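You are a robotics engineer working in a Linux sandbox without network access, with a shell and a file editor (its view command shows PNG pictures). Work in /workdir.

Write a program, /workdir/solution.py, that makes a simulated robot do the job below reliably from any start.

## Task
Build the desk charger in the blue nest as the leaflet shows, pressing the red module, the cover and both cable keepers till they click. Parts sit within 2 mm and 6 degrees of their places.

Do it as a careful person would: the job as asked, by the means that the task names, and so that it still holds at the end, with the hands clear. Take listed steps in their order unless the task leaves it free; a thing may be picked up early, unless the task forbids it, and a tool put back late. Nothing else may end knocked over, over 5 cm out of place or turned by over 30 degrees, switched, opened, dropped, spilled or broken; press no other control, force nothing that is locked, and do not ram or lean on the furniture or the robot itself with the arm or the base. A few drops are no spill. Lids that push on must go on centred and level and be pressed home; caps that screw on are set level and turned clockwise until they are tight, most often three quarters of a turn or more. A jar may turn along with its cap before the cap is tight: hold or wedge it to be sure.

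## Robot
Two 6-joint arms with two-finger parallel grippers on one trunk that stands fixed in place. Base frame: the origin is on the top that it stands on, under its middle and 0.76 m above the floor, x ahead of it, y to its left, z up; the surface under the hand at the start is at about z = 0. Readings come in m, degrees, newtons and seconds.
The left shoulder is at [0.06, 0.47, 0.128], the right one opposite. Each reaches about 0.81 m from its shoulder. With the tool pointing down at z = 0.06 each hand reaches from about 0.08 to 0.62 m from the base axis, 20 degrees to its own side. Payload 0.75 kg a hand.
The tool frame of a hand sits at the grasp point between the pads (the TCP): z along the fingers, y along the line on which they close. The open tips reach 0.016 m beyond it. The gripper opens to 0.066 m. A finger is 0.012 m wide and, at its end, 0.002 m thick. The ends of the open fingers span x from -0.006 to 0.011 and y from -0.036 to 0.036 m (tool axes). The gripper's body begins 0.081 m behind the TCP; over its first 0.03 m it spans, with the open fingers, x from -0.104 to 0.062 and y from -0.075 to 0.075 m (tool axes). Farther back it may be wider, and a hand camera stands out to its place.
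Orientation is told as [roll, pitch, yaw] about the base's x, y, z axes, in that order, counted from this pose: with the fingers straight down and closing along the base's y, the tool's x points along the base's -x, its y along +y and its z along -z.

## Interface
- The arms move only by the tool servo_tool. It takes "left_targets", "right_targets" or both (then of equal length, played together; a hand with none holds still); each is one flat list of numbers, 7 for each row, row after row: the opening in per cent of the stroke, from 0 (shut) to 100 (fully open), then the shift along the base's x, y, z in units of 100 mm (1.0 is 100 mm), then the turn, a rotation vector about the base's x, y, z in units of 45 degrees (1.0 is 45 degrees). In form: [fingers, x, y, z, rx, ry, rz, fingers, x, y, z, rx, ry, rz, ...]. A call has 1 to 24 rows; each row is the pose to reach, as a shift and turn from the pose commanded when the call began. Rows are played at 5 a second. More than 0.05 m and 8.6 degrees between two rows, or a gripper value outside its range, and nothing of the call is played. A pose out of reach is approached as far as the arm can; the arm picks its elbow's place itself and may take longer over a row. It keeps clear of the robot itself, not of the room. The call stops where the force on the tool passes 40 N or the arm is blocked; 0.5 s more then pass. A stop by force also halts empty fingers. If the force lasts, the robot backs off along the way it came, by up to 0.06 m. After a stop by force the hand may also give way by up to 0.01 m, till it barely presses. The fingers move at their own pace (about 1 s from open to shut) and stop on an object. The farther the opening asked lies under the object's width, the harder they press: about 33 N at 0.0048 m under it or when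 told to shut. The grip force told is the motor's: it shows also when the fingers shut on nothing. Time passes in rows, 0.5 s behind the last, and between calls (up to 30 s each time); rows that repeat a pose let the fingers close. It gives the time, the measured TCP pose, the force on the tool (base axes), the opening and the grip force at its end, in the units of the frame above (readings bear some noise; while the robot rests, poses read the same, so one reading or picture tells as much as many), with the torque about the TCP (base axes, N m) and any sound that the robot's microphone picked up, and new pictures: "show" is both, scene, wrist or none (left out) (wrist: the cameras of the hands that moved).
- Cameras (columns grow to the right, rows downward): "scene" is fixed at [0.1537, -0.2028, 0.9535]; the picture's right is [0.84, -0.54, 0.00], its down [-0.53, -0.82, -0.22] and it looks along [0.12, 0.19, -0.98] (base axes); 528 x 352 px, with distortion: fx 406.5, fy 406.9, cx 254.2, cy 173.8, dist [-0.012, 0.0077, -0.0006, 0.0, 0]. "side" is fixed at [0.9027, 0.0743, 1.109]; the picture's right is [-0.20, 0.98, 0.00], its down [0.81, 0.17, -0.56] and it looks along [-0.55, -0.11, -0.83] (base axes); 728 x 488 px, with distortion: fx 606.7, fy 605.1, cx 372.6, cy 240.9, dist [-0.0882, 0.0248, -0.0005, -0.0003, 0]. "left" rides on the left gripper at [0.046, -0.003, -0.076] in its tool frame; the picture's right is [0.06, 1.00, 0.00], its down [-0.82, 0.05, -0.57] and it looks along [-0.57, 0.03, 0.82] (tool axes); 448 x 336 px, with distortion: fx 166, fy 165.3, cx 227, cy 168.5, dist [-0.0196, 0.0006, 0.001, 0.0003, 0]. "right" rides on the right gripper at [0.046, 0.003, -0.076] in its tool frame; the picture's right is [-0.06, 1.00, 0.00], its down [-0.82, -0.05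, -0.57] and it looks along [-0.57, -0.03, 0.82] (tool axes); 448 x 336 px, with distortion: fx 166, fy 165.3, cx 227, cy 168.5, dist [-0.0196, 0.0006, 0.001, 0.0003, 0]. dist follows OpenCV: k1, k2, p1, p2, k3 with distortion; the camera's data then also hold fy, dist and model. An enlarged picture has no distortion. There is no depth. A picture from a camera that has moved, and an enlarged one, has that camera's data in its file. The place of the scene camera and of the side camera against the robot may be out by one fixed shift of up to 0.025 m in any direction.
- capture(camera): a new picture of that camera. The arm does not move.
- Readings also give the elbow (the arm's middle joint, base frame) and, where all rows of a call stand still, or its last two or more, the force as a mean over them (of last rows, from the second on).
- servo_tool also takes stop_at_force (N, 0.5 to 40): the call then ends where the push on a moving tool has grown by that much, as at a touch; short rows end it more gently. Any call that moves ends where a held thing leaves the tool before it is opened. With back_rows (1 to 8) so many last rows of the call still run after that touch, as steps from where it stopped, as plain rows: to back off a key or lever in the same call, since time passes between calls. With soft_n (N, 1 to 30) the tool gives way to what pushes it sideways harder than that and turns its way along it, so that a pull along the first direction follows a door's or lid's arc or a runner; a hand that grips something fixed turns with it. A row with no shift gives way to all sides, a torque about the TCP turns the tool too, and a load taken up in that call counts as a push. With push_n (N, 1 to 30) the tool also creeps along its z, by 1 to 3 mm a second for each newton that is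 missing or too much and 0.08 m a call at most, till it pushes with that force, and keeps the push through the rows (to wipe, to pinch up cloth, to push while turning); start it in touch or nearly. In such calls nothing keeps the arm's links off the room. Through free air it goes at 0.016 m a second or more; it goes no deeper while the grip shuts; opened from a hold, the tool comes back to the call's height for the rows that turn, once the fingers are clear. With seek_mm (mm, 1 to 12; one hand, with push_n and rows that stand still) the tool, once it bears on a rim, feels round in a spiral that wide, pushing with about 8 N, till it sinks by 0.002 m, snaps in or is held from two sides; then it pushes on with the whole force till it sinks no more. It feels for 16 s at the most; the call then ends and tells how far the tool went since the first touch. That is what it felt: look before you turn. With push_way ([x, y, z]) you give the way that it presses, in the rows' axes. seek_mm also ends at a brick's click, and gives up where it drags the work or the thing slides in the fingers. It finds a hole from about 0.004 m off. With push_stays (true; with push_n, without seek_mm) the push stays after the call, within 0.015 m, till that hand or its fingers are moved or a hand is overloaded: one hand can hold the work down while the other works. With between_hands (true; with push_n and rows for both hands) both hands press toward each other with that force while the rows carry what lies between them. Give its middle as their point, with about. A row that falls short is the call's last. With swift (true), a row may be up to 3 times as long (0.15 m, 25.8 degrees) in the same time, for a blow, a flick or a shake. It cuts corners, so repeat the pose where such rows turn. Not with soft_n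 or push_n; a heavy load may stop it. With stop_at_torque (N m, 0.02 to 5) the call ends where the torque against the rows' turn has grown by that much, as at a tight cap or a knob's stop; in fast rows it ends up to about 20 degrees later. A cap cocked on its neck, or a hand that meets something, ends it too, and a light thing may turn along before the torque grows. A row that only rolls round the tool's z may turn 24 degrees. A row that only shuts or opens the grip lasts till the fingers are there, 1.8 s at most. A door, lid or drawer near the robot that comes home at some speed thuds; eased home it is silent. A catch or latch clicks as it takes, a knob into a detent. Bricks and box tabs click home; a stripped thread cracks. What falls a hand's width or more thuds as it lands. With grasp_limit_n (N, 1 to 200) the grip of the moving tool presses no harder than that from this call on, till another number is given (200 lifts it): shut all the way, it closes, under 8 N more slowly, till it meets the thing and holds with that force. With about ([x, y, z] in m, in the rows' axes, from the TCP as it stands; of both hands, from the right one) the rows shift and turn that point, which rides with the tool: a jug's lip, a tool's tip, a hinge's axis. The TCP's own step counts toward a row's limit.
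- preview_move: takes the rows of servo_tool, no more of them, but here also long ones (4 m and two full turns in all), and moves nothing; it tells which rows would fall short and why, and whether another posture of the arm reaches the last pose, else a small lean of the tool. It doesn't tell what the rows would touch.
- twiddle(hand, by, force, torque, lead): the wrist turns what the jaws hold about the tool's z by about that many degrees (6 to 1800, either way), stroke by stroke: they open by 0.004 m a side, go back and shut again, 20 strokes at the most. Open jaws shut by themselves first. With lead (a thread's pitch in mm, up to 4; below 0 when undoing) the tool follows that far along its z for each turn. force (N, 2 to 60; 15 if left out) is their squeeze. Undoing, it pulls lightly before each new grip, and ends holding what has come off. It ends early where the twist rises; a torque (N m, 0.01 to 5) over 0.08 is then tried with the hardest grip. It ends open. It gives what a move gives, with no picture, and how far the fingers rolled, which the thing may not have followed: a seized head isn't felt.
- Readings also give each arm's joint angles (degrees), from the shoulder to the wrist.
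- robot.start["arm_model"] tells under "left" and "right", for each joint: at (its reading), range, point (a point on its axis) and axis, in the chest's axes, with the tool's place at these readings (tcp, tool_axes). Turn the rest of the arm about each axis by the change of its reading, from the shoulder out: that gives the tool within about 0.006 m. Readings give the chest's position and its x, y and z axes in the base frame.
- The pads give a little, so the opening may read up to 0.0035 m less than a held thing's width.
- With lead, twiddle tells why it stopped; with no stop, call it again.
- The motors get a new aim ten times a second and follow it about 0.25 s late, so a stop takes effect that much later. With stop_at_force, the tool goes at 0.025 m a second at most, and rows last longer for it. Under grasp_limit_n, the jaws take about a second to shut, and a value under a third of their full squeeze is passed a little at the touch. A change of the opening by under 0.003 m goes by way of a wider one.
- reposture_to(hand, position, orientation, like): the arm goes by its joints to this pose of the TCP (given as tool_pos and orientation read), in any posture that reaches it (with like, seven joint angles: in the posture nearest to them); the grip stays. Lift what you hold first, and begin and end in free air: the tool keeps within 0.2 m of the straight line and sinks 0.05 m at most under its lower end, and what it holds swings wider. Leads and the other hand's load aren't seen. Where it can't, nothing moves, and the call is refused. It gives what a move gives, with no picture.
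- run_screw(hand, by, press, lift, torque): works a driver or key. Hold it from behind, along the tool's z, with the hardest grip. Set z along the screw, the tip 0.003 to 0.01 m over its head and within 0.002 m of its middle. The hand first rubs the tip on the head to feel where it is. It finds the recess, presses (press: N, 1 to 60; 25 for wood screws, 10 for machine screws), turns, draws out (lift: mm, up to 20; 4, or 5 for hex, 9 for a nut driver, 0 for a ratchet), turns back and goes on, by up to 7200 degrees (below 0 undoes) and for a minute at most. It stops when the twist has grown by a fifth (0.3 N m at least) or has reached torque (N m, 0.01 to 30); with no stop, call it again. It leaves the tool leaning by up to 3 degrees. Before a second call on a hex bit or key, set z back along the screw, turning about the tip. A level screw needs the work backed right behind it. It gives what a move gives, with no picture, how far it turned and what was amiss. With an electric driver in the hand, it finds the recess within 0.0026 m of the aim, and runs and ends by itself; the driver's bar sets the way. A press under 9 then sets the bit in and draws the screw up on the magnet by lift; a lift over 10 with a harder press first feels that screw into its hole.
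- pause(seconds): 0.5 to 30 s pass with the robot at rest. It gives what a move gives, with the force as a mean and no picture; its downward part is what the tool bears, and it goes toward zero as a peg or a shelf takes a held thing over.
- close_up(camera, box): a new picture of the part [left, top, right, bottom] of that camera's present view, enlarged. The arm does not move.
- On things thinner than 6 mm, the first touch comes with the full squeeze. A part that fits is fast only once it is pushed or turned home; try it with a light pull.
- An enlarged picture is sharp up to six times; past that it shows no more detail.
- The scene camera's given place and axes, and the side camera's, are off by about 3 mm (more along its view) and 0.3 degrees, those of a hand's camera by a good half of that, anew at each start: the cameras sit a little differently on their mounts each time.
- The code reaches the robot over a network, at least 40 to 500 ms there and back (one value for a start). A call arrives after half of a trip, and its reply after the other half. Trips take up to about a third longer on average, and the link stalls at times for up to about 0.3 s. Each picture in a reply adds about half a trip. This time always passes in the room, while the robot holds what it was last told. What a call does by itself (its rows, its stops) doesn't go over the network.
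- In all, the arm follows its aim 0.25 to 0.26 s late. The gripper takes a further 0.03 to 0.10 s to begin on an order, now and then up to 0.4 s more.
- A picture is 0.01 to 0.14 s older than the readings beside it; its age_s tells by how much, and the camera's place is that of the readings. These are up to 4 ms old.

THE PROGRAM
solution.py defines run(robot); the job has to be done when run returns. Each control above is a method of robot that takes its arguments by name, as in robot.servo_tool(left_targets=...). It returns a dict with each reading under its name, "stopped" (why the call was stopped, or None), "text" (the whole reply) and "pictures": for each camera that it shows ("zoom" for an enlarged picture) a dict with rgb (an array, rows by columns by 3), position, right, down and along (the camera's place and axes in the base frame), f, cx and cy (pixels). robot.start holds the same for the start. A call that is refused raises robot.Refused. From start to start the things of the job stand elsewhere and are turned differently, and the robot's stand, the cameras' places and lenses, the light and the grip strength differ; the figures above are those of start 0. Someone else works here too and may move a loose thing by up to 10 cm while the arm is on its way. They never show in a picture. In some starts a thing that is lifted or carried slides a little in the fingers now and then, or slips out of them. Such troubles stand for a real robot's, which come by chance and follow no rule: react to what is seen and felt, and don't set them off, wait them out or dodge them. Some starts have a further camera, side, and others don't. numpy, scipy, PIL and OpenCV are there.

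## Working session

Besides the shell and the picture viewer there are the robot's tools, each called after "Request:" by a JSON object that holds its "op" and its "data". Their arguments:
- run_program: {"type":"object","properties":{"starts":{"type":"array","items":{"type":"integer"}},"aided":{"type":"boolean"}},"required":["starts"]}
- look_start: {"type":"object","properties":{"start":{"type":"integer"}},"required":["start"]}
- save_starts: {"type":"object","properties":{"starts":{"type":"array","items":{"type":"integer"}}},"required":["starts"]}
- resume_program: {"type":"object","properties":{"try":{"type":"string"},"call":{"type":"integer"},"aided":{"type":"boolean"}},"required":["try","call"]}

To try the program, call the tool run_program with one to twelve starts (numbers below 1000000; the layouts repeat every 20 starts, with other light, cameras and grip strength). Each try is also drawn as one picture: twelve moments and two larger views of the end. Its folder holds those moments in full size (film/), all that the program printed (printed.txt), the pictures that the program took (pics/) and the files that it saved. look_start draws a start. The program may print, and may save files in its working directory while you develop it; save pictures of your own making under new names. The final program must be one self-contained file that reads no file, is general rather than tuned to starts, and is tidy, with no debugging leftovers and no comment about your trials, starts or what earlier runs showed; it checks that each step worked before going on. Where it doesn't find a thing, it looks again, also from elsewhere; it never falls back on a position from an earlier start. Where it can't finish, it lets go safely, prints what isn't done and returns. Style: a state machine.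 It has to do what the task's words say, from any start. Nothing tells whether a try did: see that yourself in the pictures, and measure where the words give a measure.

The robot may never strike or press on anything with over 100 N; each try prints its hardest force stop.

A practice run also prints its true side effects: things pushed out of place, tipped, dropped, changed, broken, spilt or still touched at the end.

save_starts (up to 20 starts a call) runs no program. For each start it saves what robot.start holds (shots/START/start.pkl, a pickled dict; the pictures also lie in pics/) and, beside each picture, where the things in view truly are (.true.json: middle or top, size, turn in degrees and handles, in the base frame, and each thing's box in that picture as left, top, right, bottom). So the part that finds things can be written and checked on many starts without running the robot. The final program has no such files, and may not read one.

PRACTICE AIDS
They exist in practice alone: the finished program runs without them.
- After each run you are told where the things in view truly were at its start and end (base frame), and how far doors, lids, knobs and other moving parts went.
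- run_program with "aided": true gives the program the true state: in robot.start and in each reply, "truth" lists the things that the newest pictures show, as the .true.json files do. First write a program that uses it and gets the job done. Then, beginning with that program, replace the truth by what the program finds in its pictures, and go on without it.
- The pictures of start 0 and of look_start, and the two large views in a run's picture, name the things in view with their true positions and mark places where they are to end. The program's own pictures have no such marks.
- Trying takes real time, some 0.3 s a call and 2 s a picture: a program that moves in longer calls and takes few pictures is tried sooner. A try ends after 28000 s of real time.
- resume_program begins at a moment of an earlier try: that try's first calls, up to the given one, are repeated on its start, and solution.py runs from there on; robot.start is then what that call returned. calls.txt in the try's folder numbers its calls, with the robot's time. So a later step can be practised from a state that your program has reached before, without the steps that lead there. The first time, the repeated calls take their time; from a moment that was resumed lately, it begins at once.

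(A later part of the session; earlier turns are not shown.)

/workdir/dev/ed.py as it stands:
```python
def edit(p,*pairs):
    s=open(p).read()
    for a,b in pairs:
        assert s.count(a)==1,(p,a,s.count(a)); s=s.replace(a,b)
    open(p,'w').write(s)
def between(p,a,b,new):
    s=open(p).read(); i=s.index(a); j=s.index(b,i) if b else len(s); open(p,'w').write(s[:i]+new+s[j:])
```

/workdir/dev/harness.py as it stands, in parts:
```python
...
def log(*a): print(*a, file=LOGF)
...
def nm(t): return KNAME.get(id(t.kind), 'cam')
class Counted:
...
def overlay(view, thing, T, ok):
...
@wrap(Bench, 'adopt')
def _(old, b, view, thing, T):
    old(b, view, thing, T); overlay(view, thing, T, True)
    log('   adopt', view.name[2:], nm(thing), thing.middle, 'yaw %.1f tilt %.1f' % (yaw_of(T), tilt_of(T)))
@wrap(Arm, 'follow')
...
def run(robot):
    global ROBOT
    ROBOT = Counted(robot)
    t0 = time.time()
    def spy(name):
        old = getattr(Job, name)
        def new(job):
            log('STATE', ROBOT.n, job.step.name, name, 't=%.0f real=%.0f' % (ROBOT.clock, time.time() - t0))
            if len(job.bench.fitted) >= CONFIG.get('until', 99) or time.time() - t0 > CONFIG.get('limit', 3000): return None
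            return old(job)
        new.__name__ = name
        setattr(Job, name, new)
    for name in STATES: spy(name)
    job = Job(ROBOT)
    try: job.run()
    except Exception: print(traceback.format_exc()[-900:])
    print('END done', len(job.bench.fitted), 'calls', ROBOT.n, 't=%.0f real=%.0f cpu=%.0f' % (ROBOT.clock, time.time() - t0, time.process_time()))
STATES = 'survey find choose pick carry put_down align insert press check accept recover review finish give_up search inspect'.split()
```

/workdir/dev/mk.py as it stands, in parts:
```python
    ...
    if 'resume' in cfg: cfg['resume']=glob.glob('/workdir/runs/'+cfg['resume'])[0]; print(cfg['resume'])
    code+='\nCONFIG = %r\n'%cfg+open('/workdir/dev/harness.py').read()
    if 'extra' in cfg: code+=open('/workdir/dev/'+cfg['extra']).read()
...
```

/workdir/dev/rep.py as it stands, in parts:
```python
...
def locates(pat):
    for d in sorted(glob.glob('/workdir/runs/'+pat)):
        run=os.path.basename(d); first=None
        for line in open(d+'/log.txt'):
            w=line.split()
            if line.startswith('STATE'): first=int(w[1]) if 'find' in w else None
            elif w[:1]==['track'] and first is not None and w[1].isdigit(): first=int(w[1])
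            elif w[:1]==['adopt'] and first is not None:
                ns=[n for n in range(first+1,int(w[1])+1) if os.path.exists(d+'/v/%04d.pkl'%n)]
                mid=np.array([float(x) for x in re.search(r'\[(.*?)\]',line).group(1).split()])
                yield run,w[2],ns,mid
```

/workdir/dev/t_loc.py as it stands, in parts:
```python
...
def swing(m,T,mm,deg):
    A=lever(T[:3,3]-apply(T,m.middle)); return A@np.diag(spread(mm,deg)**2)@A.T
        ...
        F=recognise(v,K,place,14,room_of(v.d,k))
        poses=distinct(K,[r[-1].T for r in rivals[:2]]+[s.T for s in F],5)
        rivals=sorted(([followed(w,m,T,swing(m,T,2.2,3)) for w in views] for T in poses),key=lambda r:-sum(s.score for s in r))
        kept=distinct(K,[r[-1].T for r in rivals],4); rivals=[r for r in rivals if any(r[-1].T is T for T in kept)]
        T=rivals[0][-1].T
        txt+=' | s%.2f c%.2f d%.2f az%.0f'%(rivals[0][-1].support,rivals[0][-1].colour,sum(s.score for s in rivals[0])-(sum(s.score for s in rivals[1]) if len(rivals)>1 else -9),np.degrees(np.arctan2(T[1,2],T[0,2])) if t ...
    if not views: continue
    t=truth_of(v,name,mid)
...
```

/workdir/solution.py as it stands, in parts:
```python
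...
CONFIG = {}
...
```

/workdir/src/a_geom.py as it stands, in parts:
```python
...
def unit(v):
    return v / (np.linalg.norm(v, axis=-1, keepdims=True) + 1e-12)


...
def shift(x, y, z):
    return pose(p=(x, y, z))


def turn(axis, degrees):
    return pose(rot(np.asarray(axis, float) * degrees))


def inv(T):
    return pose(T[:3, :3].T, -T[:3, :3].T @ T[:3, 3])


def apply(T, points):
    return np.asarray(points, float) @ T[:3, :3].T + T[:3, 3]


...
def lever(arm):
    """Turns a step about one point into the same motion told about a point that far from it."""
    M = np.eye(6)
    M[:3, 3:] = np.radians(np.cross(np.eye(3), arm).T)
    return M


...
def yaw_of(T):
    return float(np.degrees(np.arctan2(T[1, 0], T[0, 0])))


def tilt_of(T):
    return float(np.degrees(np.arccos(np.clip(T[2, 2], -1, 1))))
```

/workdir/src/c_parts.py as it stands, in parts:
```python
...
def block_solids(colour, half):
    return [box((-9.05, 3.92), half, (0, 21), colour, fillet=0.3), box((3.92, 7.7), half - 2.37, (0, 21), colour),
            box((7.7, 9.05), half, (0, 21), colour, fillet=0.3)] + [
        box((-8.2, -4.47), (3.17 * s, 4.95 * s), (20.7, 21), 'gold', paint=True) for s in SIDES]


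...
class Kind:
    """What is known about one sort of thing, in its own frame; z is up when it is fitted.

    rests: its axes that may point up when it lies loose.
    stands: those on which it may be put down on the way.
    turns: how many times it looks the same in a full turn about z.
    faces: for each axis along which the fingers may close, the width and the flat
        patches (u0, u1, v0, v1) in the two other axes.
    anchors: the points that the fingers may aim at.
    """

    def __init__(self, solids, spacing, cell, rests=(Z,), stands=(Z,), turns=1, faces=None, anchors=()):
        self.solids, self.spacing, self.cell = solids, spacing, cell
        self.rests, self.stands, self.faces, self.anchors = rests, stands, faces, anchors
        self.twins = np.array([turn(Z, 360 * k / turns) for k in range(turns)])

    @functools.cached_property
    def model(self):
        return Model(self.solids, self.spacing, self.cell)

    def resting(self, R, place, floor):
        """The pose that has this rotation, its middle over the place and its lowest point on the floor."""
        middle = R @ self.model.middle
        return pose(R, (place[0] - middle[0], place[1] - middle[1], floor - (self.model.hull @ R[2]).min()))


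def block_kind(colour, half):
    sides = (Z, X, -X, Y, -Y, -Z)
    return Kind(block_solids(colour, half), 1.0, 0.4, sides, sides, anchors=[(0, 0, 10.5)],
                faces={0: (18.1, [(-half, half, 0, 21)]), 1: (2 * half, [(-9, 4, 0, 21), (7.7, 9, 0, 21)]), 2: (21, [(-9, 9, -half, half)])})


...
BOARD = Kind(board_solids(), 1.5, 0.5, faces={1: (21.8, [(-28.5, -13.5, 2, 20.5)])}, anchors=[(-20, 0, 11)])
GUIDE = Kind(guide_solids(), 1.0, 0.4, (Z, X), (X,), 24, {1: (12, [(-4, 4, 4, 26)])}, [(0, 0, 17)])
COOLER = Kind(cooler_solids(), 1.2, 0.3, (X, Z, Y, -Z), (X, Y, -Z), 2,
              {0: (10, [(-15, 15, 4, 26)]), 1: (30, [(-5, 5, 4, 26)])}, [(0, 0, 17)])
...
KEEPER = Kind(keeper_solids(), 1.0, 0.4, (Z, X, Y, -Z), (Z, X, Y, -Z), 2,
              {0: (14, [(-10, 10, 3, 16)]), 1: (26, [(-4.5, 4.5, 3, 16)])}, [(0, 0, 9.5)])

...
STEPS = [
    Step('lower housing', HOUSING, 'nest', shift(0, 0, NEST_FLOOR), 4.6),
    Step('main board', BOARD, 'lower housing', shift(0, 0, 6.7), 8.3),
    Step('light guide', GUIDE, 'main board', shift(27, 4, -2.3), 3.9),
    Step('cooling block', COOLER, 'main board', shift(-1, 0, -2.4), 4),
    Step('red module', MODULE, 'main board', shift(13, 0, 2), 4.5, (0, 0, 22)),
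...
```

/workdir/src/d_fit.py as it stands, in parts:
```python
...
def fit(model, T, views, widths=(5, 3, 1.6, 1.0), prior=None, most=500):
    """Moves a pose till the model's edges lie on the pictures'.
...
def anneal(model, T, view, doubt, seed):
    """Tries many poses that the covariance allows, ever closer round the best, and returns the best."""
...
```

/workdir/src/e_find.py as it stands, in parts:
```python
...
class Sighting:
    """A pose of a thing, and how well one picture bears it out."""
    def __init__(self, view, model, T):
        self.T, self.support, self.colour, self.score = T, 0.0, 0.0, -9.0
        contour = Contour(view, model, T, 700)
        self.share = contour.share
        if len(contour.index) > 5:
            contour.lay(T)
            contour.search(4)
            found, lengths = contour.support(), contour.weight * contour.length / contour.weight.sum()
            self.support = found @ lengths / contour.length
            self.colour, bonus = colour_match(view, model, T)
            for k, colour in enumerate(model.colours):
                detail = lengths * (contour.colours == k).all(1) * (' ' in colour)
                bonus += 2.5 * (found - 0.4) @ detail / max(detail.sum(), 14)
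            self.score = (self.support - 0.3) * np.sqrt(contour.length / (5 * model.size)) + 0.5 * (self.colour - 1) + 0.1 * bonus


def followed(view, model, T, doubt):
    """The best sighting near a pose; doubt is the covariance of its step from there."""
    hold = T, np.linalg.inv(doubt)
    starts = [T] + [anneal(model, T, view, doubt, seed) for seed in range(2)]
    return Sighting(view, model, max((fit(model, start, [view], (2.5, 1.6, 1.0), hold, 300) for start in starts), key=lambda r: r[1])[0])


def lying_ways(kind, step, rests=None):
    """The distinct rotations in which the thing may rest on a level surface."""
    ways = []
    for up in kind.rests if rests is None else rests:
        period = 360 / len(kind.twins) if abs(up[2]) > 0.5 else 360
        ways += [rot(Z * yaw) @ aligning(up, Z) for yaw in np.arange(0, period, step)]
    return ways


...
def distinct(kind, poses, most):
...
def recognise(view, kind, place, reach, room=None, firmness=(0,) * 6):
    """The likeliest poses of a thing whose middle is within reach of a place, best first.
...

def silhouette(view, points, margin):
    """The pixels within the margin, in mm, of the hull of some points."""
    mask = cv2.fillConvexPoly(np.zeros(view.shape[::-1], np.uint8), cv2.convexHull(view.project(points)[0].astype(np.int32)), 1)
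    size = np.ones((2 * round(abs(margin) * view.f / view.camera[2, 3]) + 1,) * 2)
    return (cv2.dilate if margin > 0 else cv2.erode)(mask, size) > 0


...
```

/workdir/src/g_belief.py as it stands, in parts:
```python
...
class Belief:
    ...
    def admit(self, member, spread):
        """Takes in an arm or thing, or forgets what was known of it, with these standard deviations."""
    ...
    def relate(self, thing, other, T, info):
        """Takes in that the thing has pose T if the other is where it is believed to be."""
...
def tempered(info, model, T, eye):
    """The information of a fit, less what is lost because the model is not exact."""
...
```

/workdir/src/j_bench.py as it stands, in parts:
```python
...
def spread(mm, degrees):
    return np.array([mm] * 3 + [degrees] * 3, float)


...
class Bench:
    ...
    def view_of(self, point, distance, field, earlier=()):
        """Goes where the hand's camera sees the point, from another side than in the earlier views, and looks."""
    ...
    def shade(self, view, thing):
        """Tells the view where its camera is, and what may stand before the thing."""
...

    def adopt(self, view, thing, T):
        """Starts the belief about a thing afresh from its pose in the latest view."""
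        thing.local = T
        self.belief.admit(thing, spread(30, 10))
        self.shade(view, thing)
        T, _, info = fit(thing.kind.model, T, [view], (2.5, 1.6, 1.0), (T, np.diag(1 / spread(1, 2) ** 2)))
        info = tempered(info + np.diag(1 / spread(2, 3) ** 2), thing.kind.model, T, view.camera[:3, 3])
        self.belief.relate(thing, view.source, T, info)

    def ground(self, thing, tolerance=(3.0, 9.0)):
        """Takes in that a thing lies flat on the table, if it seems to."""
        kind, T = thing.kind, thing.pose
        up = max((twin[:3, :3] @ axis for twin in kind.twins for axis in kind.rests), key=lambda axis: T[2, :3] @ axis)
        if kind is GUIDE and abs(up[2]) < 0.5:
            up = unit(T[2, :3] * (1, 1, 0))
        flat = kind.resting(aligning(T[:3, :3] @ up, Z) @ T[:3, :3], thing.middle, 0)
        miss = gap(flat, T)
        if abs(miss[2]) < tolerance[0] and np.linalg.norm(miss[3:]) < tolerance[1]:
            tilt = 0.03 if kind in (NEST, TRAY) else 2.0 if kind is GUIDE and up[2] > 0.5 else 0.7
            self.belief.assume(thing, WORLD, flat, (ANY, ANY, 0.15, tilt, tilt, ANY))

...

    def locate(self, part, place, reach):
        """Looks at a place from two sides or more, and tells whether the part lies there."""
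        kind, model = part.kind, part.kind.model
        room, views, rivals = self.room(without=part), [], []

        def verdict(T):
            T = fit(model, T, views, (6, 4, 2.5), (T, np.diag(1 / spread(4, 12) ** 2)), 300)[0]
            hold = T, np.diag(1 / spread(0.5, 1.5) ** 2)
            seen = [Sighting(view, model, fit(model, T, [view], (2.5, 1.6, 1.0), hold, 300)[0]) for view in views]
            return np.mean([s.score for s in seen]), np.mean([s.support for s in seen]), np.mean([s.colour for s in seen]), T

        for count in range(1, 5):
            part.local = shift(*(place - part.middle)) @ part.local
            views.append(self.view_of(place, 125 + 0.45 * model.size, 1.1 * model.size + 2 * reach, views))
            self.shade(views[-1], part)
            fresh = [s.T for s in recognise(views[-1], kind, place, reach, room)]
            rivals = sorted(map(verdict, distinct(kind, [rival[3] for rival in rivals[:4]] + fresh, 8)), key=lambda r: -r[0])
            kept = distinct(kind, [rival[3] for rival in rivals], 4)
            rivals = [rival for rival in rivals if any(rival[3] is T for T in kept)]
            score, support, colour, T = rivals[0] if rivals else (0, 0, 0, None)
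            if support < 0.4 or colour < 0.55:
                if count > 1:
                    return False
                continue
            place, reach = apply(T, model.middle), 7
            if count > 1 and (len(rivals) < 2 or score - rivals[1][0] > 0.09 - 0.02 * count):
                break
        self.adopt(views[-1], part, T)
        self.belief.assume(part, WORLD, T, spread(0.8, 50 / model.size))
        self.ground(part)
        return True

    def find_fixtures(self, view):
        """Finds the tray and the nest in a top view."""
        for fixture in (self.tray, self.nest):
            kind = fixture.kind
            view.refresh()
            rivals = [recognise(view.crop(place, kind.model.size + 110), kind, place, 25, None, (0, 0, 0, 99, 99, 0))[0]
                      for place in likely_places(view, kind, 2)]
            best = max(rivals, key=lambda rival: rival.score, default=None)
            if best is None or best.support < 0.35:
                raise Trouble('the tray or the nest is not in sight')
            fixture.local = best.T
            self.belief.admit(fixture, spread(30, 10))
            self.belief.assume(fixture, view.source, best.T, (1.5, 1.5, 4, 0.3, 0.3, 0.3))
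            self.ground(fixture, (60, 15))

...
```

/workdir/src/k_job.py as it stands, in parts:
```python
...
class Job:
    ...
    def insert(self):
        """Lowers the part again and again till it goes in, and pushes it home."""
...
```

```bash
cd /workdir && export OMP_NUM_THREADS=1 OPENBLAS_NUM_THREADS=1; sed -i "s#        run=os.path.basename(d); first=None#        run=os.path.basename(d); first=None\n        if not os.path.exists(d+'/log.txt'): continue#" dev/rep.py; python dev/t_loc.py COOLER,MODULE > /tmp/a.txt & python dev/t_loc.py GUIDE,KEEPER,INLET,BLUE_PORT,ORANGE_PORT > /tmp/b.txt; wait; cat /tmp/a.txt /tmp/b.txt
```

```text
start3:140 COOL (-2.0, 90) t89 [-3.  1.  1.]  | s0.82 c1.00 d0.17 az-1 | s0.85 c1.00 d0.30 az-2 2.9s
start3:171 COOL (150.0, 90) t89 [-2.  1.  0.]  | s0.81 c1.00 d0.09 az151 | s0.88 c1.00 d0.23 az151 1.8s
start3:141 COOL (-2.0, 90) t89 [-3.  1.  2.]  | s0.82 c1.00 d0.14 az-1 | s0.82 c0.99 d0.17 az-2 | s0.88 c1.00 d0.33 az-2 3.3s
start3:166 COOL (149.0, 90) t91 [-6.  4. -0.]  | s0.80 c1.00 d0.11 az151 | s0.85 c1.00 d0.15 az-30 1.9s
start3:202 MODU (-90.0, 0) t0 [-2.  2.  1.]  | s0.70 c0.95 d0.80 az90 | s0.65 c0.89 d1.34 az91 1.5s
start9:135 COOL (-90.0, 0) t0 [ 1. -2.  0.]  | s0.73 c1.00 d0.11 az90 | s0.82 c1.00 d0.22 az90 1.9s
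start9:186 MODU (-143.0, 90) t92 [ 1. -1. -3.]  | s0.74 c0.96 d0.78 az-144 | s0.58 c0.93 d1.42 az-144 1.7s
start9:210 MODU (-29.0, 90) t88 [-0. -1. -1.]  | s0.70 c0.86 d0.49 az-30 | s0.65 c0.85 d0.95 az-30 1.4s
start1:221 COOL (-129.0, 90) t90 [-2. -2. -1.]  | s0.70 c1.00 d0.09 az-128 | s0.75 c1.00 d0.21 az-129 2.7s
start1:255 COOL (-129.0, 90) t90 [-3. -1. -1.]  | s0.76 c0.99 d0.13 az-129 | s0.78 c1.00 d0.33 az-129 | s0.82 c0.98 d0.35 az-129 3.7s
start1:279 COOL (-30.0, 90) t91 [-1. -2. -1.]  | s0.79 c0.98 d0.10 az-31 | s0.68 c0.99 d0.20 az-30 | s0.75 c1.00 d0.23 az-30 | s0.81 c1.00 d0.38 az-31 4.9s
start1:324 MODU (7.0, 90) t88 [-3. -1. -0.]  | s0.65 c0.96 d0.38 az7 | s0.78 c0.96 d1.38 az7 1.5s
start1:348 MODU (7.0, 90) t88 [-4. -1. -1.]  | s0.66 c0.96 d0.71 az7 | s0.75 c0.96 d1.50 az6 1.7s
start2:150 COOL (-98.0, 90) t91 [-0. -3. -0.]  | s0.76 c1.00 d0.13 az-99 | s0.80 c0.99 d0.28 az-99 | s0.83 c1.00 d0.47 az-98 4.3s
start2:173 COOL (60.0, 90) t90 [-0. -3.  0.]  | s0.75 c1.00 d0.03 az60 | s0.83 c1.00 d0.17 az59 | s0.86 c0.98 d0.29 az60 3.6s
start2:205 MODU (-90.0, 0) t1 [ 1. -4. -1.]  | s0.67 c0.97 d0.63 az90 | s0.67 c0.96 d1.23 az89 1.5s
start5:219 COOL (-118.0, 90) t90 [-5.  1. -0.]  | s0.80 c1.00 d0.13 az54 | s0.82 c1.00 d0.16 az53 | s0.85 c1.00 d0.31 az54 3.5s
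start5:240 COOL (150.0, 90) t90 [-4.  0. -0.]  | s0.83 c1.00 d0.13 az150 | s0.89 c1.00 d0.28 az150 1.8s
start5:277 MODU (-12.0, 90) t89 [-5.  1. -2.]  | s0.81 c0.93 d0.53 az-146 | s0.60 c0.95 d1.08 az-146 2.1s
start5:300 MODU (-12.0, 90) t92 [-5. -0. -1.]  | s0.67 c0.90 d0.37 az-145 | s0.63 c0.91 d0.70 az-147 2.1s
start5:323 MODU (-12.0, 90) t92 [-5. -0. -1.]  | s0.67 c0.90 d0.35 az-145 | s0.63 c0.91 d0.64 az-147 2.2s
start6:217 COOL (-172.0, 90) t91 [-4. -1. -0.]  | s0.59 c0.99 d0.03 az-172 | s0.82 c1.00 d0.96 az9 1.8s
start6:243 COOL (-172.0, 90) t90 [-0.  0.  0.]  | s0.84 c1.00 d0.10 az-171 | s0.81 c1.00 d0.24 az-171 | s0.80 c1.00 d0.38 az-172 3.2s
start6:271 COOL (30.0, 90) t90 [ 0. -1.  0.]  | s0.76 c1.00 d0.00 az30 | s0.85 c1.00 d0.11 az30 | s0.85 c0.98 d0.25 az30 | s0.83 c1.00 d0.38 az30 6.1s
start6:297 COOL (-150.0, 90) t90 [ 0. -2.  0.]  | s0.77 c1.00 d0.13 az-150 | s0.86 c1.00 d0.27 az-150 | s0.84 c0.97 d0.39 az-150 | s0.76 c1.00 d0.39 az-150 5.5s
start6:331 MODU (180.0, 90) t89 [-0. -1. -2.]  | s0.64 c0.95 d0.51 az-180 | s0.74 c0.95 d1.14 az179 1.5s
start6:352 MODU (180.0, 90) t92 [-1.  0. -0.]  | s0.65 c0.96 d0.49 az-180 | s0.61 c0.90 d0.68 az180 2.1s
start3:105 GUID (-73.0, 2) t2 [-2.  1.  2.]  | s0.72 c0.78 d0.55 az1 | s0.74 c0.99 d1.40 az-1 2.4s
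start3:106 GUID (-73.0, 2) t2 [-2.  1.  2.]  | s0.72 c0.79 d0.58 az6 | s0.73 c0.99 d1.46 az7 1.0s
start9:106 GUID (-78.0, 2) t2 [ 3. -0.  1.]  | s0.84 c1.00 d0.78 az10 | s0.75 c1.00 d1.67 az9 1.0s
start9:259 INLE (-63.0, 0) t0 [ 1. -1.  3.]  | s0.62 c0.77 d0.07 az116 | s0.64 c0.97 d0.16 az117 | s0.70 c0.98 d0.27 az117 4.1s
start9:298 ORAN (-13.0, 0) t0 [ 1. -0. -1.]  | s0.81 c0.95 d0.08 az-13 | s0.81 c0.93 d0.16 az-13 1.7s
start9:329 BLUE (-159.0, 0) t1 [ 1. -1. -1.]  | s0.81 c0.99 d0.10 az-160 | s0.76 c0.99 d0.19 az-159 1.7s
start1:123 GUID (-177.0, 2) t1 [-2.  0.  1.]  | s0.69 c0.69 d0.61 az7 | s0.71 c0.72 d1.31 az7 1.2s
start1:169 GUID (-67.0, 90) t88 [-1. -1.  2.]  | s0.73 c0.87 d0.31 az-157 | s0.82 c0.99 d0.65 az-158 1.2s
start1:189 GUID (-90.0, 90) t90 [-2. -0.  2.]  | s0.81 c0.97 d0.45 az180 | s0.75 c0.91 d0.82 az-180 1.1s
start2:112 GUID (-65.0, 2) t2 [ 3. -4.  1.]  | s0.83 c1.00 d0.69 az11 | s0.78 c0.97 d1.59 az11 1.2s
start2:259 INLE (-165.0, 0) t0 [ 2. -4. -1.]  | s0.71 c0.94 d0.09 az14 | s0.74 c0.88 d0.19 az15 1.5s
start2:294 ORAN (-91.0, 0) t0 [ 1. -6. -1.]  | s0.74 c0.62 d0.02 az-91 | s0.71 c0.98 d0.11 az-91 1.6s
start2:331 BLUE (-9.0, 0) t1 [ 2. -4. -1.]  | s0.78 c0.98 d0.09 az-9 | s0.80 c0.85 d0.17 az-9 1.9s
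start5:111 GUID (-46.0, 2) t2 [-4.  1.  2.]  | s0.74 c1.00 d0.60 az-5 | s0.80 c1.00 d1.50 az-6 1.0s
start5:158 GUID (-70.0, 90) t89 [-4.  1.  2.]  | s0.74 c0.94 d0.21 az20 | s0.76 c0.97 d0.59 az20 1.3s
start5:185 GUID (-120.0, 90) t88 [-3. -0.  1.]  | s0.77 c0.97 d0.46 az-29 | s0.77 c0.97 d0.87 az-30 1.0s
start6:118 GUID (-79.0, 2) t2 [-2.  0.  1.]  | s0.78 c0.99 d0.32 az13 | s0.70 c0.99 d1.00 az14 1.3s
start6:158 GUID (-57.0, 90) t92 [-2.  0.  1.]  | s0.79 c0.96 d0.39 az-147 | s0.76 c0.99 d0.70 az-147 1.1s
start6:181 GUID (30.0, 90) t92 [-2. -1.  2.]  | s0.75 c0.98 d0.45 az-60 | s0.74 c0.98 d0.82 az-58 1.1s
start6:381 INLE (129.0, 0) t1 [-1. -0. -1.]  | s0.79 c0.88 d0.06 az-50 | s0.85 c1.00 d0.16 az-50 1.5s
start6:413 ORAN (177.0, 0) t0 [-1.  1. -1.]  | s0.77 c0.99 d0.08 az177 | s0.83 c0.94 d0.14 az177 1.7s
start6:444 BLUE (-15.0, 0) t0 [ 0.  1. -1.]  | s0.77 c0.97 d0.10 az-15 | s0.78 c0.87 d0.19 az-14 2.0s
start6:759 KEEP (-153.0, 0) t1 [-1.  1.  1.]  | s0.91 c1.00 d0.24 az28 | s0.82 c1.00 d0.54 az27 1.3s
```

```bash
cd /workdir && python - <<'E'
import sys; sys.path.insert(0,'dev')
from ed import *
edit('src/c_parts.py',
("""    anchors: the points that the fingers may aim at.
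""","""    anchors: the points that the fingers may aim at.
    waist: the height about which it looks much the same when turned over.
"""),
("faces=None, anchors=()):","faces=None, anchors=(), waist=None):"),
("""for k in range(turns)])
""","""for k in range(turns)])
        self.flips = [] if waist is None else [shift(0, 0, 2 * waist) @ turn(axis, 180) for axis in (X, Y)[:1 + (turns == 1)]]
"""),
("anchors=[(0, 0, 10.5)],","anchors=[(0, 0, 10.5)], waist=10.5,"),
("[(0, 0, 17)])\nCOOLER","[(0, 0, 17)], 15)\nCOOLER"),
("[(0, 0, 17)])\nMODULE","[(0, 0, 17)], 15)\nMODULE"),
("[(0, 0, 9.5)])","[(0, 0, 9.5)], 9.5)"))
edit('dev/t_loc.py',
("""        kept=distinct""","""        rivals=sorted(rivals+[[followed(w,m,T,swing(m,T,1,2)) for w,T in zip(views,[s.T@f for s in rivals[0]])] for f in K.flips],key=lambda r:-sum(s.score for s in r))
        kept=distinct"""))
E
export OMP_NUM_THREADS=1 OPENBLAS_NUM_THREADS=1; python dev/t_loc.py INLET,BLUE_PORT,ORANGE_PORT > /tmp/b.txt; python dev/t_loc.py COOLER > /tmp/a.txt;  cat /tmp/a.txt /tmp/b.txt | cut -c1-150
```

```text
start3:140 COOL (-2.0, 90) t89 [-3.  1.  1.]  | s0.82 c1.00 d0.17 az-1 | s0.85 c1.00 d0.30 az-2 3.2s
start3:171 COOL (150.0, 90) t89 [-2.  1.  0.]  | s0.81 c1.00 d0.08 az151 | s0.88 c1.00 d0.23 az151 2.1s
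start3:141 COOL (-2.0, 90) t89 [-3.  1.  2.]  | s0.82 c1.00 d0.14 az-1 | s0.82 c0.99 d0.17 az-2 | s0.88 c1.00 d0.33 az-2 3.8s
start3:166 COOL (149.0, 90) t89 [-2.  2. -0.]  | s0.80 c1.00 d0.11 az151 | s0.87 c1.00 d0.25 az150 2.2s
start9:135 COOL (-90.0, 0) t0 [ 1. -2.  0.]  | s0.73 c1.00 d0.11 az90 | s0.82 c1.00 d0.22 az90 2.2s
start1:221 COOL (-129.0, 90) t90 [-2. -2. -1.]  | s0.70 c1.00 d0.09 az-128 | s0.75 c1.00 d0.21 az-129 3.2s
start1:255 COOL (-129.0, 90) t90 [-3. -1. -1.]  | s0.76 c0.99 d0.13 az-129 | s0.78 c1.00 d0.26 az-129 | s0.82 c0.98 d0.37 az-129 4.4s
start1:279 COOL (-30.0, 90) t91 [-1. -2. -1.]  | s0.79 c0.98 d0.10 az-31 | s0.68 c0.99 d0.20 az-30 | s0.75 c1.00 d0.23 az-30 | s0.81 c1.00 d0.38 az-31
start2:150 COOL (-98.0, 90) t91 [-0. -3. -0.]  | s0.76 c1.00 d0.13 az-99 | s0.80 c0.99 d0.28 az-99 | s0.83 c1.00 d0.47 az-98 4.1s
start2:173 COOL (60.0, 90) t90 [-0. -3.  0.]  | s0.75 c1.00 d0.03 az60 | s0.83 c1.00 d0.17 az59 | s0.86 c0.98 d0.29 az60 3.6s
start5:219 COOL (-118.0, 90) t90 [-5.  1. -0.]  | s0.80 c1.00 d0.13 az54 | s0.82 c1.00 d0.16 az53 | s0.85 c1.00 d0.31 az54 3.6s
start5:240 COOL (150.0, 90) t90 [-4.  0. -0.]  | s0.83 c1.00 d0.13 az150 | s0.89 c1.00 d0.28 az150 2.0s
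start6:217 COOL (-172.0, 90) t92 [ 1. -1. -3.]  | s0.59 c0.99 d0.03 az-172 | s0.44 c0.98 d0.06 az-173 2.0s
start6:243 COOL (-172.0, 90) t90 [-0.  0.  0.]  | s0.84 c1.00 d0.10 az-171 | s0.81 c1.00 d0.24 az-171 | s0.80 c1.00 d0.38 az-172 3.5s
start6:271 COOL (30.0, 90) t90 [ 0. -1.  0.]  | s0.76 c1.00 d0.00 az30 | s0.85 c1.00 d0.10 az30 | s0.85 c0.98 d0.25 az30 | s0.83 c1.00 d0.37 az30 5.6s
start6:297 COOL (-150.0, 90) t90 [ 0. -2.  0.]  | s0.77 c1.00 d0.13 az-150 | s0.86 c1.00 d0.27 az-150 | s0.84 c0.97 d0.39 az-150 | s0.76 c1.00 d0.39 a
start9:259 INLE (-63.0, 0) t0 [ 1. -1.  3.]  | s0.62 c0.77 d0.07 az116 | s0.64 c0.97 d0.16 az117 | s0.70 c0.98 d0.27 az117 5.6s
start9:298 ORAN (-13.0, 0) t0 [ 1. -0. -1.]  | s0.81 c0.95 d0.08 az-13 | s0.81 c0.93 d0.16 az-13 1.9s
start9:329 BLUE (-159.0, 0) t1 [ 1. -1. -1.]  | s0.81 c0.99 d0.10 az-160 | s0.76 c0.99 d0.18 az-159 1.8s
start2:259 INLE (-165.0, 0) t0 [ 2. -4. -1.]  | s0.71 c0.94 d0.09 az14 | s0.74 c0.88 d0.19 az15 1.8s
start2:294 ORAN (-91.0, 0) t0 [ 1. -6. -1.]  | s0.74 c0.62 d0.02 az-91 | s0.71 c0.98 d0.11 az-91 1.8s
start2:331 BLUE (-9.0, 0) t1 [ 2. -4. -1.]  | s0.78 c0.98 d0.09 az-9 | s0.80 c0.85 d0.17 az-9 2.1s
start6:381 INLE (129.0, 0) t1 [-1. -0. -1.]  | s0.79 c0.88 d0.06 az-50 | s0.85 c1.00 d0.16 az-50 1.9s
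start6:413 ORAN (177.0, 0) t0 [-1.  1. -1.]  | s0.77 c0.99 d0.08 az177 | s0.83 c0.94 d0.14 az177 1.7s
start6:444 BLUE (-15.0, 0) t0 [ 0.  1. -1.]  | s0.77 c0.97 d0.10 az-15 | s0.78 c0.87 d0.19 az-14 2.1s
```

View /tmp/m.png

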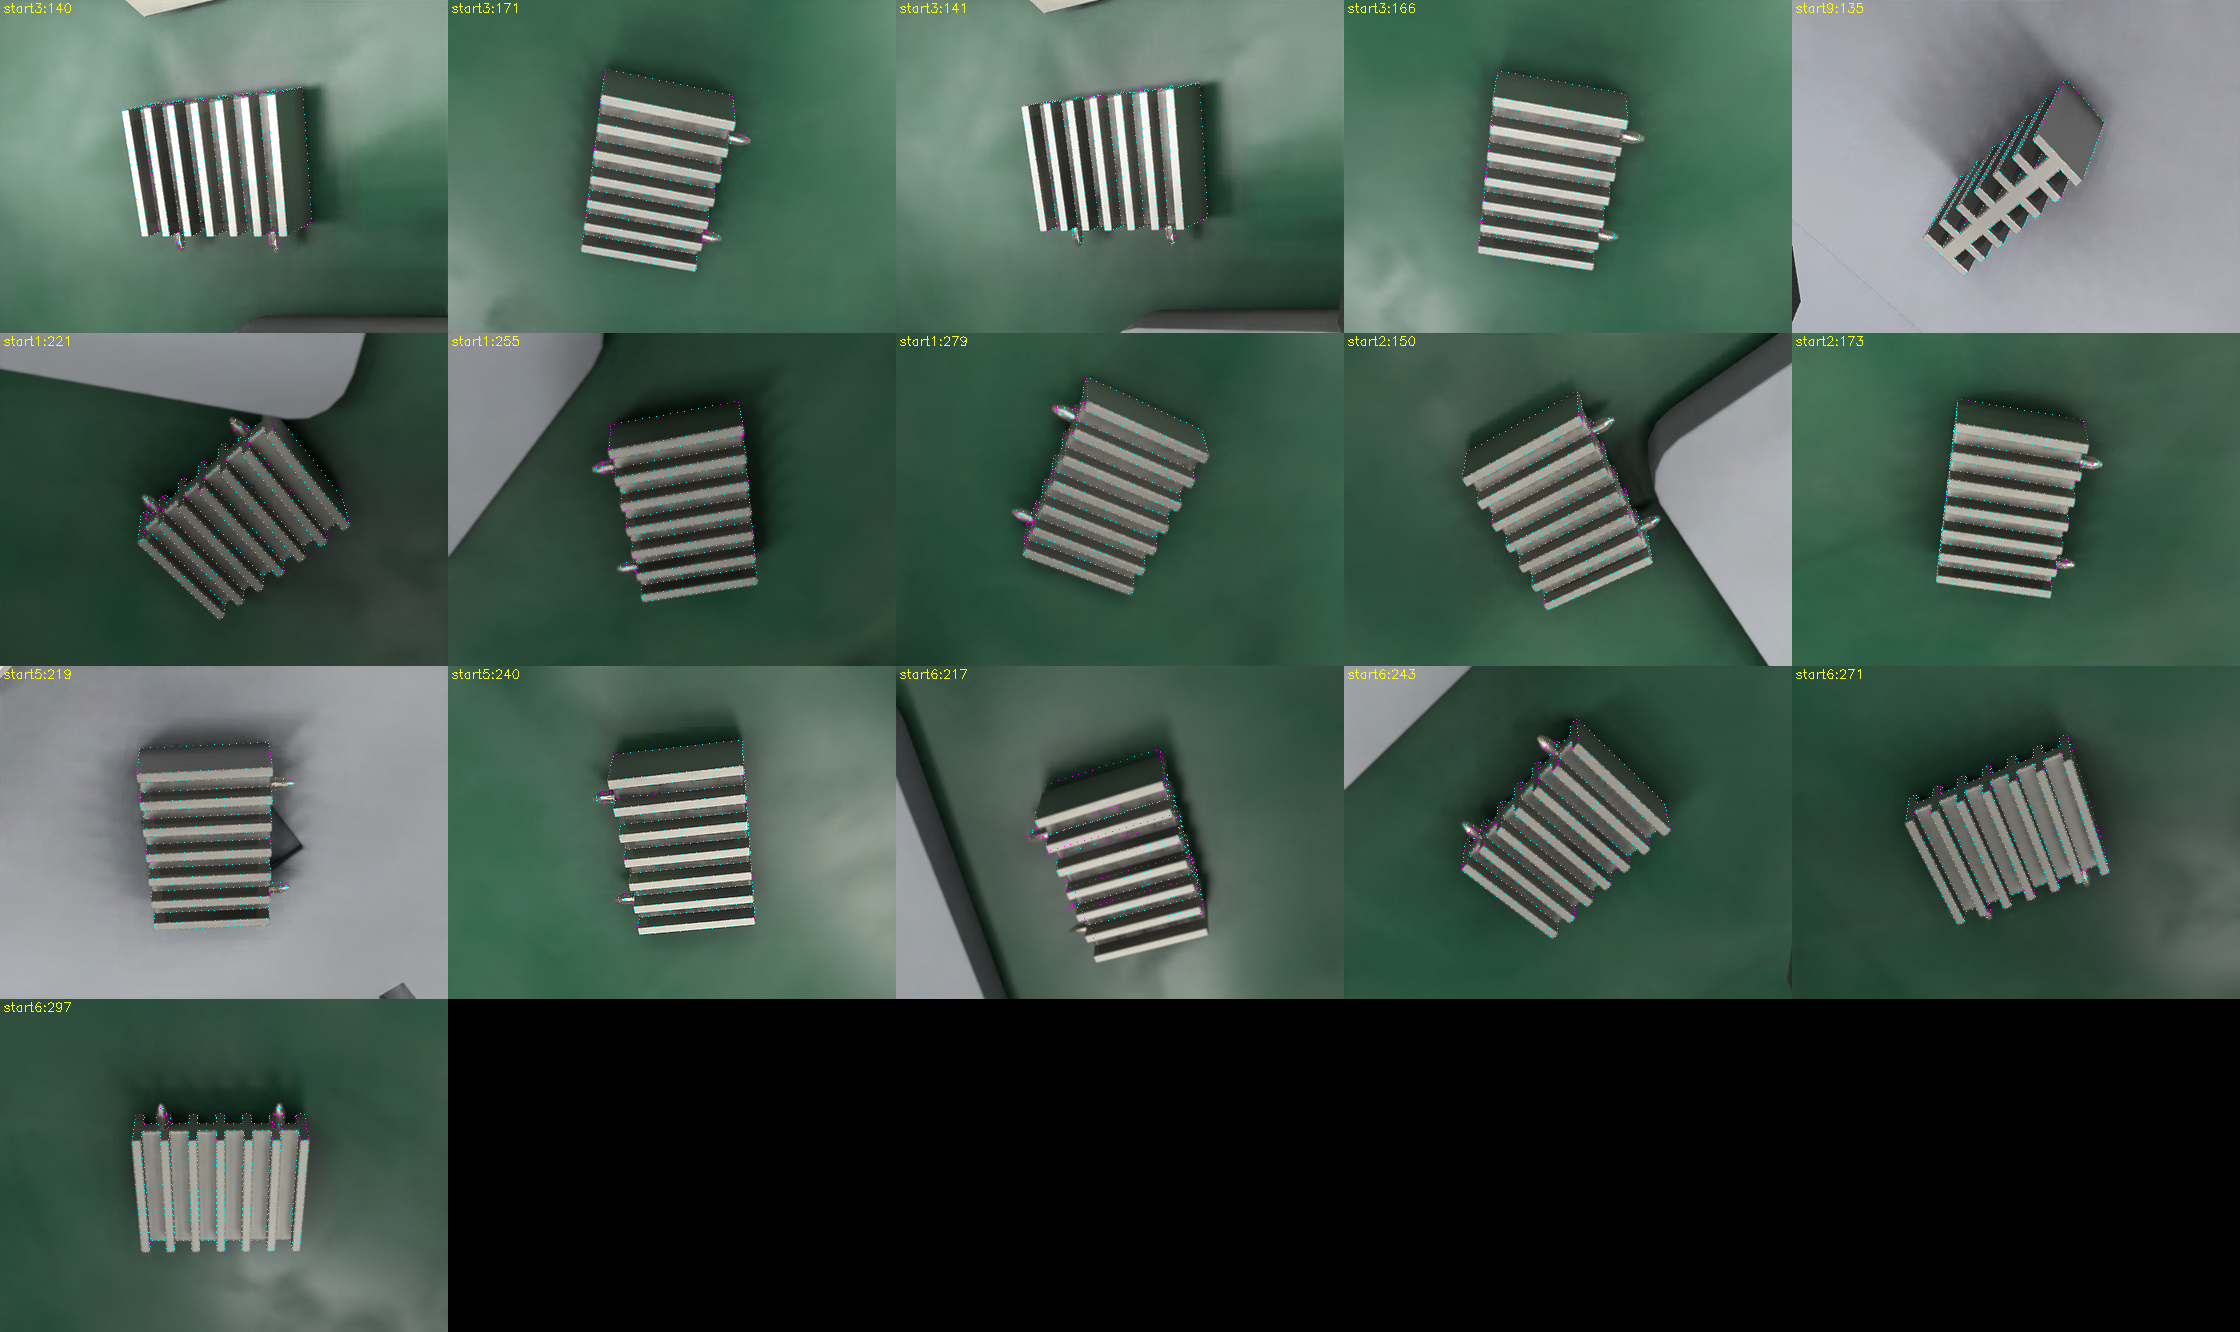

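```bash
cd /workdir && python - <<'E'
import sys; sys.path.insert(0,'dev')
from ed import *
edit('src/c_parts.py',("(20.7, 21), 'gold', paint=True)","(20.7, 21), 'gold pad', paint=True)"))
edit('src/e_find.py',("(contour.colours == k).all(1) * (' ' in colour)","(contour.colours == k).any(1) * (' ' in colour)"))
between('src/e_find.py','def followed(','def lying_ways(','')
edit('src/e_find.py',("def silhouette(",'''def weighed(views, kind, poses):
    """Rival accounts of how a thing lies, best first; each is a sighting in each view, near one of the poses."""
    model = kind.model

    def sighted(view, T, mm):
        middle, doubt = apply(T, model.middle), np.diag([mm ** 2] * 3 + [3.0 ** 2] * 3)
        for ray in (unit(middle - other.camera[:3, 3]) for other in (view, views[-1])):
            doubt[:3, :3] += 2 * mm ** 2 * np.outer(ray, ray)
        doubt = lever(T[:3, 3] - middle) @ doubt @ lever(T[:3, 3] - middle).T
        starts = [T] + [anneal(model, T, view, doubt, seed) for seed in range(2)]
        fits = [fit(model, start, [view], (2.5, 1.6, 1.0), (T, np.linalg.inv(doubt)), 300) for start in starts]
        return Sighting(view, model, max(fits, key=lambda found: found[1])[0])

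    def merit(rival):
        return sum(seen.score for seen in rival)

    rivals = [[sighted(view, T, 1.8) for view in views] for T in distinct(kind, poses, 5)]
    for best in sorted(rivals, key=merit)[-1:]:
        rivals += [[sighted(view, seen.T @ flip, 0.7) for view, seen in zip(views, best)] for flip in kind.flips]
    rivals.sort(key=merit, reverse=True)
    kept = distinct(kind, [rival[-1].T for rival in rivals], 3)
    return [(merit(rival), rival) for rival in rivals if any(rival[-1].T is T for T in kept)]


def silhouette('''))
between('src/j_bench.py','    def adopt(','    def ground(','''    def adopt(self, thing, views, sightings):
        """Starts the belief about a thing afresh from its sightings in the latest views."""
        model = thing.kind.model
        thing.local = sightings[-1].T
        self.belief.admit(thing, spread(30, 10))
        for view, seen in zip(views, sightings):
            T, _, info = fit(model, seen.T, [view], (1.0,), (seen.T, np.diag(1 / spread(1, 2) ** 2)))
            info = tempered(info + np.diag(1 / spread(5, 5) ** 2), model, T, view.camera[:3, 3])
            if view is not views[-1]:
                info = np.linalg.solve(np.eye(6) + info @ np.diag(spread(1.2, 0.5) ** 2), info)
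            self.belief.relate(thing, view.source, view.source.pose @ inv(views[-1].camera) @ T, info)
        self.ground(thing)

''')
between('src/j_bench.py','    def locate(','    def find_fixtures(','''    def locate(self, part, place, reach):
        """Looks at a place from two sides or more, and tells whether the part lies there."""
        kind, model = part.kind, part.kind.model
        room, views, rivals = self.room(without=part), [], []
        for count in range(1, 5):
            part.local = shift(*(place - part.middle)) @ part.local
            views.append(self.view_of(place, 125 + 0.45 * model.size, 1.1 * model.size + 2 * reach, views))
            self.shade(views[-1], part)
            fresh = [seen.T for seen in recognise(views[-1], kind, place, reach, room)]
            rivals = weighed(views, kind, fresh[:3] + [rival[-1].T for _, rival in rivals] + fresh[3:])
            merit, best = rivals[0] if rivals else (0, [])
            good = [(view, seen) for view, seen in zip(views, best) if seen.support > 0.45 and seen.colour > 0.55]
            if not good or good[-1][0] is not views[-1]:
                if count - len(good) > 1:
                    return False
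                continue
            place, reach = apply(best[-1].T, model.middle), 7
            if count == 4 or len(good) > 1 and (len(rivals) < 2 or merit - rivals[1][0] > 0.15):
                self.adopt(part, *zip(*good))
                return True
        return False

''')
edit('dev/harness.py',("""def _(old, b, view, thing, T):
    old(b, view, thing, T); overlay(view, thing, T, True)
    log('   adopt', view.name[2:], nm(thing), thing.middle, 'yaw %.1f tilt %.1f' % (yaw_of(T), tilt_of(T)))""",
"""def _(old, b, thing, views, seen):
    old(b, thing, views, seen); T = thing.pose; overlay(views[-1], thing, seen[-1].T, True)
    log('   adopt', views[-1].name[2:], nm(thing), thing.middle, 'yaw %.1f tilt %.1f' % (yaw_of(T), tilt_of(T)), 'sup', np.array([s.support for s in seen]), 'z', np.array([apply(s.T, thing.kind.model.middle)[2] for s in seen]))"""),
("    for name in STATES: spy(name)\n","    for name in STATES: spy(name)\n    for k in sorted(map(int, str(CONFIG.get('skip', '')).replace('_', ' ').split()), reverse=True): del STEPS[k]\n"))
between('dev/t_loc.py',"        poses=distinct","    if not views: continue",'''        fresh=[s.T for s in F]
        rivals=weighed(views,K,fresh[:3]+[r[-1].T for _,r in rivals]+fresh[3:])
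        best=rivals[0][1]; T=best[-1].T
        txt+=' | s%s d%.2f az%.0f'%(','.join('%.2f'%s.support for s in best),rivals[0][0]-(rivals[1][0] if len(rivals)>1 else -9),np.degrees(np.arctan2(T[1,2],T[0,2])) if tilt_of(T)>45 and tilt_of(T)<135 else yaw_of(T))
        if len(views)==2: break
''')
E
export OMP_NUM_THREADS=1 OPENBLAS_NUM_THREADS=1; python dev/t_loc.py INLET,BLUE_PORT,ORANGE_PORT,MODULE > /tmp/b.txt & python dev/t_loc.py COOLER > /tmp/a.txt; wait;  cat /tmp/a.txt /tmp/b.txt | cut -c1-150; grep -n "STEPS\[" src/*.py
```

```text
start3:140 COOL (-2.0, 90) t89 [-3.  1.  1.]  | s0.82 d0.15 az-1 | s0.82,0.85 d0.27 az-2 3.2s
start3:171 COOL (150.0, 90) t89 [-2.  1. -0.]  | s0.81 d0.08 az151 | s0.81,0.88 d0.24 az151 2.1s
start3:138 COOL (-2.0, 90) t90 [-2.  1.  2.]  | s0.82 d0.12 az-1 | s0.82,0.82 d0.14 az-2 2.1s
start3:166 COOL (149.0, 90) t89 [-2.  2. -0.]  | s0.80 d0.11 az151 | s0.80,0.87 d0.26 az150 2.0s
start9:135 COOL (-90.0, 0) t0 [ 1. -2.  0.]  | s0.73 d0.11 az90 | s0.73,0.82 d0.23 az90 2.1s
start1:221 COOL (-129.0, 90) t90 [-2. -2. -1.]  | s0.70 d0.09 az-128 | s0.71,0.74 d0.23 az-129 3.0s
start1:252 COOL (-129.0, 90) t90 [-1. -1. -1.]  | s0.76 d0.13 az-129 | s0.75,0.78 d0.18 az-129 2.4s
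start1:274 COOL (-30.0, 90) t87 [-2. -6. -6.]  | s0.79 d0.10 az-31 | s0.77,0.49 d0.24 az149 1.9s
start2:147 COOL (-98.0, 90) t90 [-0. -4. -1.]  | s0.76 d0.13 az-99 | s0.75,0.80 d0.27 az-99 2.9s
start2:170 COOL (60.0, 90) t92 [-0. -2.  0.]  | s0.75 d0.01 az60 | s0.75,0.83 d0.13 az59 2.0s
start5:216 COOL (-118.0, 90) t91 [-3.  0. -0.]  | s0.80 d0.13 az54 | s0.80,0.82 d0.15 az53 2.2s
start5:240 COOL (150.0, 90) t90 [-4.  0. -0.]  | s0.84 d0.14 az150 | s0.84,0.89 d0.27 az150 2.0s
start6:217 COOL (-172.0, 90) t90 [ 0. -0. -0.]  | s0.79 d0.12 az-172 | s0.79,0.85 d0.26 az-171 2.2s
start6:240 COOL (-172.0, 90) t92 [ 1. -0.  0.]  | s0.84 d0.10 az-171 | s0.84,0.80 d0.22 az-171 2.1s
start6:266 COOL (30.0, 90) t90 [ 1. -2.  0.]  | s0.76 d0.01 az-150 | s0.76,0.85 d0.09 az30 2.0s
start6:292 COOL (-150.0, 90) t90 [ 1. -2.  0.]  | s0.76 d0.13 az-150 | s0.76,0.86 d0.27 az-150 1.9s
start3:202 MODU (-90.0, 0) t1 [-2.  2.  1.]  | s0.70 d0.80 az90 | s0.69,0.65 d1.44 az91 2.5s
start9:186 MODU (-143.0, 90) t92 [ 1. -1. -3.]  | s0.74 d0.78 az-144 | s0.74,0.59 d1.43 az-144 1.5s
start9:210 MODU (-29.0, 90) t88 [-0. -1. -1.]  | s0.70 d0.49 az-30 | s0.70,0.66 d0.92 az-29 1.5s
start9:257 INLE (-63.0, 0) t0 [ 1. -1.  2.]  | s0.62 d0.17 az116 | s0.62,0.64 d0.34 az117 2.8s
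start9:298 ORAN (-13.0, 0) t0 [ 1. -0. -1.]  | s0.81 d0.18 az-13 | s0.81,0.81 d0.36 az-13 1.8s
start9:329 BLUE (-159.0, 0) t1 [ 1. -1. -1.]  | s0.81 d0.22 az-160 | s0.82,0.76 d0.38 az-159 1.8s
start1:324 MODU (7.0, 90) t88 [-3. -1.  0.]  | s0.65 d0.34 az7 | s0.66,0.79 d1.43 az7 1.3s
start1:348 MODU (7.0, 90) t88 [-4. -1. -1.]  | s0.66 d0.72 az7 | s0.66,0.75 d1.51 az6 1.4s
start2:205 MODU (-90.0, 0) t1 [ 1. -4. -1.]  | s0.67 d0.63 az90 | s0.67,0.67 d1.26 az89 1.4s
start2:259 INLE (-165.0, 0) t0 [ 2. -4. -1.]  | s0.71 d0.18 az14 | s0.71,0.74 d0.41 az15 1.9s
start2:294 ORAN (-91.0, 0) t0 [ 1. -6. -1.]  | s0.74 d0.07 az-91 | s0.74,0.71 d0.22 az-91 2.1s
start2:331 BLUE (-9.0, 0) t0 [ 2. -4. -1.]  | s0.78 d0.21 az-9 | s0.78,0.77 d0.38 az-9 2.6s
start5:277 MODU (-12.0, 90) t89 [-5.  1. -2.]  | s0.81 d0.53 az-146 | s0.81,0.59 d1.03 az-146 2.2s
start5:300 MODU (-12.0, 90) t92 [-5. -0. -1.]  | s0.67 d0.37 az-145 | s0.67,0.63 d0.81 az-146 2.1s
start5:323 MODU (-12.0, 90) t92 [-5. -0. -1.]  | s0.67 d0.36 az-145 | s0.67,0.62 d0.64 az-147 1.9s
start6:331 MODU (180.0, 90) t89 [-0. -1. -2.]  | s0.64 d0.50 az-180 | s0.64,0.74 d1.02 az179 1.4s
start6:352 MODU (180.0, 90) t92 [-1.  0. -0.]  | s0.65 d0.49 az-180 | s0.65,0.60 d0.76 az180 1.9s
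start6:381 INLE (129.0, 0) t1 [-1. -0. -1.]  | s0.79 d0.14 az-50 | s0.79,0.86 d0.36 az-50 1.7s
start6:413 ORAN (177.0, 0) t0 [-1.  1. -1.]  | s0.77 d0.16 az177 | s0.77,0.83 d0.29 az177 1.7s
start6:444 BLUE (-15.0, 0) t0 [ 0.  1. -1.]  | s0.77 d0.22 az-15 | s0.77,0.78 d0.42 az-14 2.1s
src/k_job.py:55:        return (self.left or STEPS[-1:])[0]
src/k_job.py:345:        doubtful = [step for step in STEPS[8 * shut:] if step.name in bench.fitted]
```

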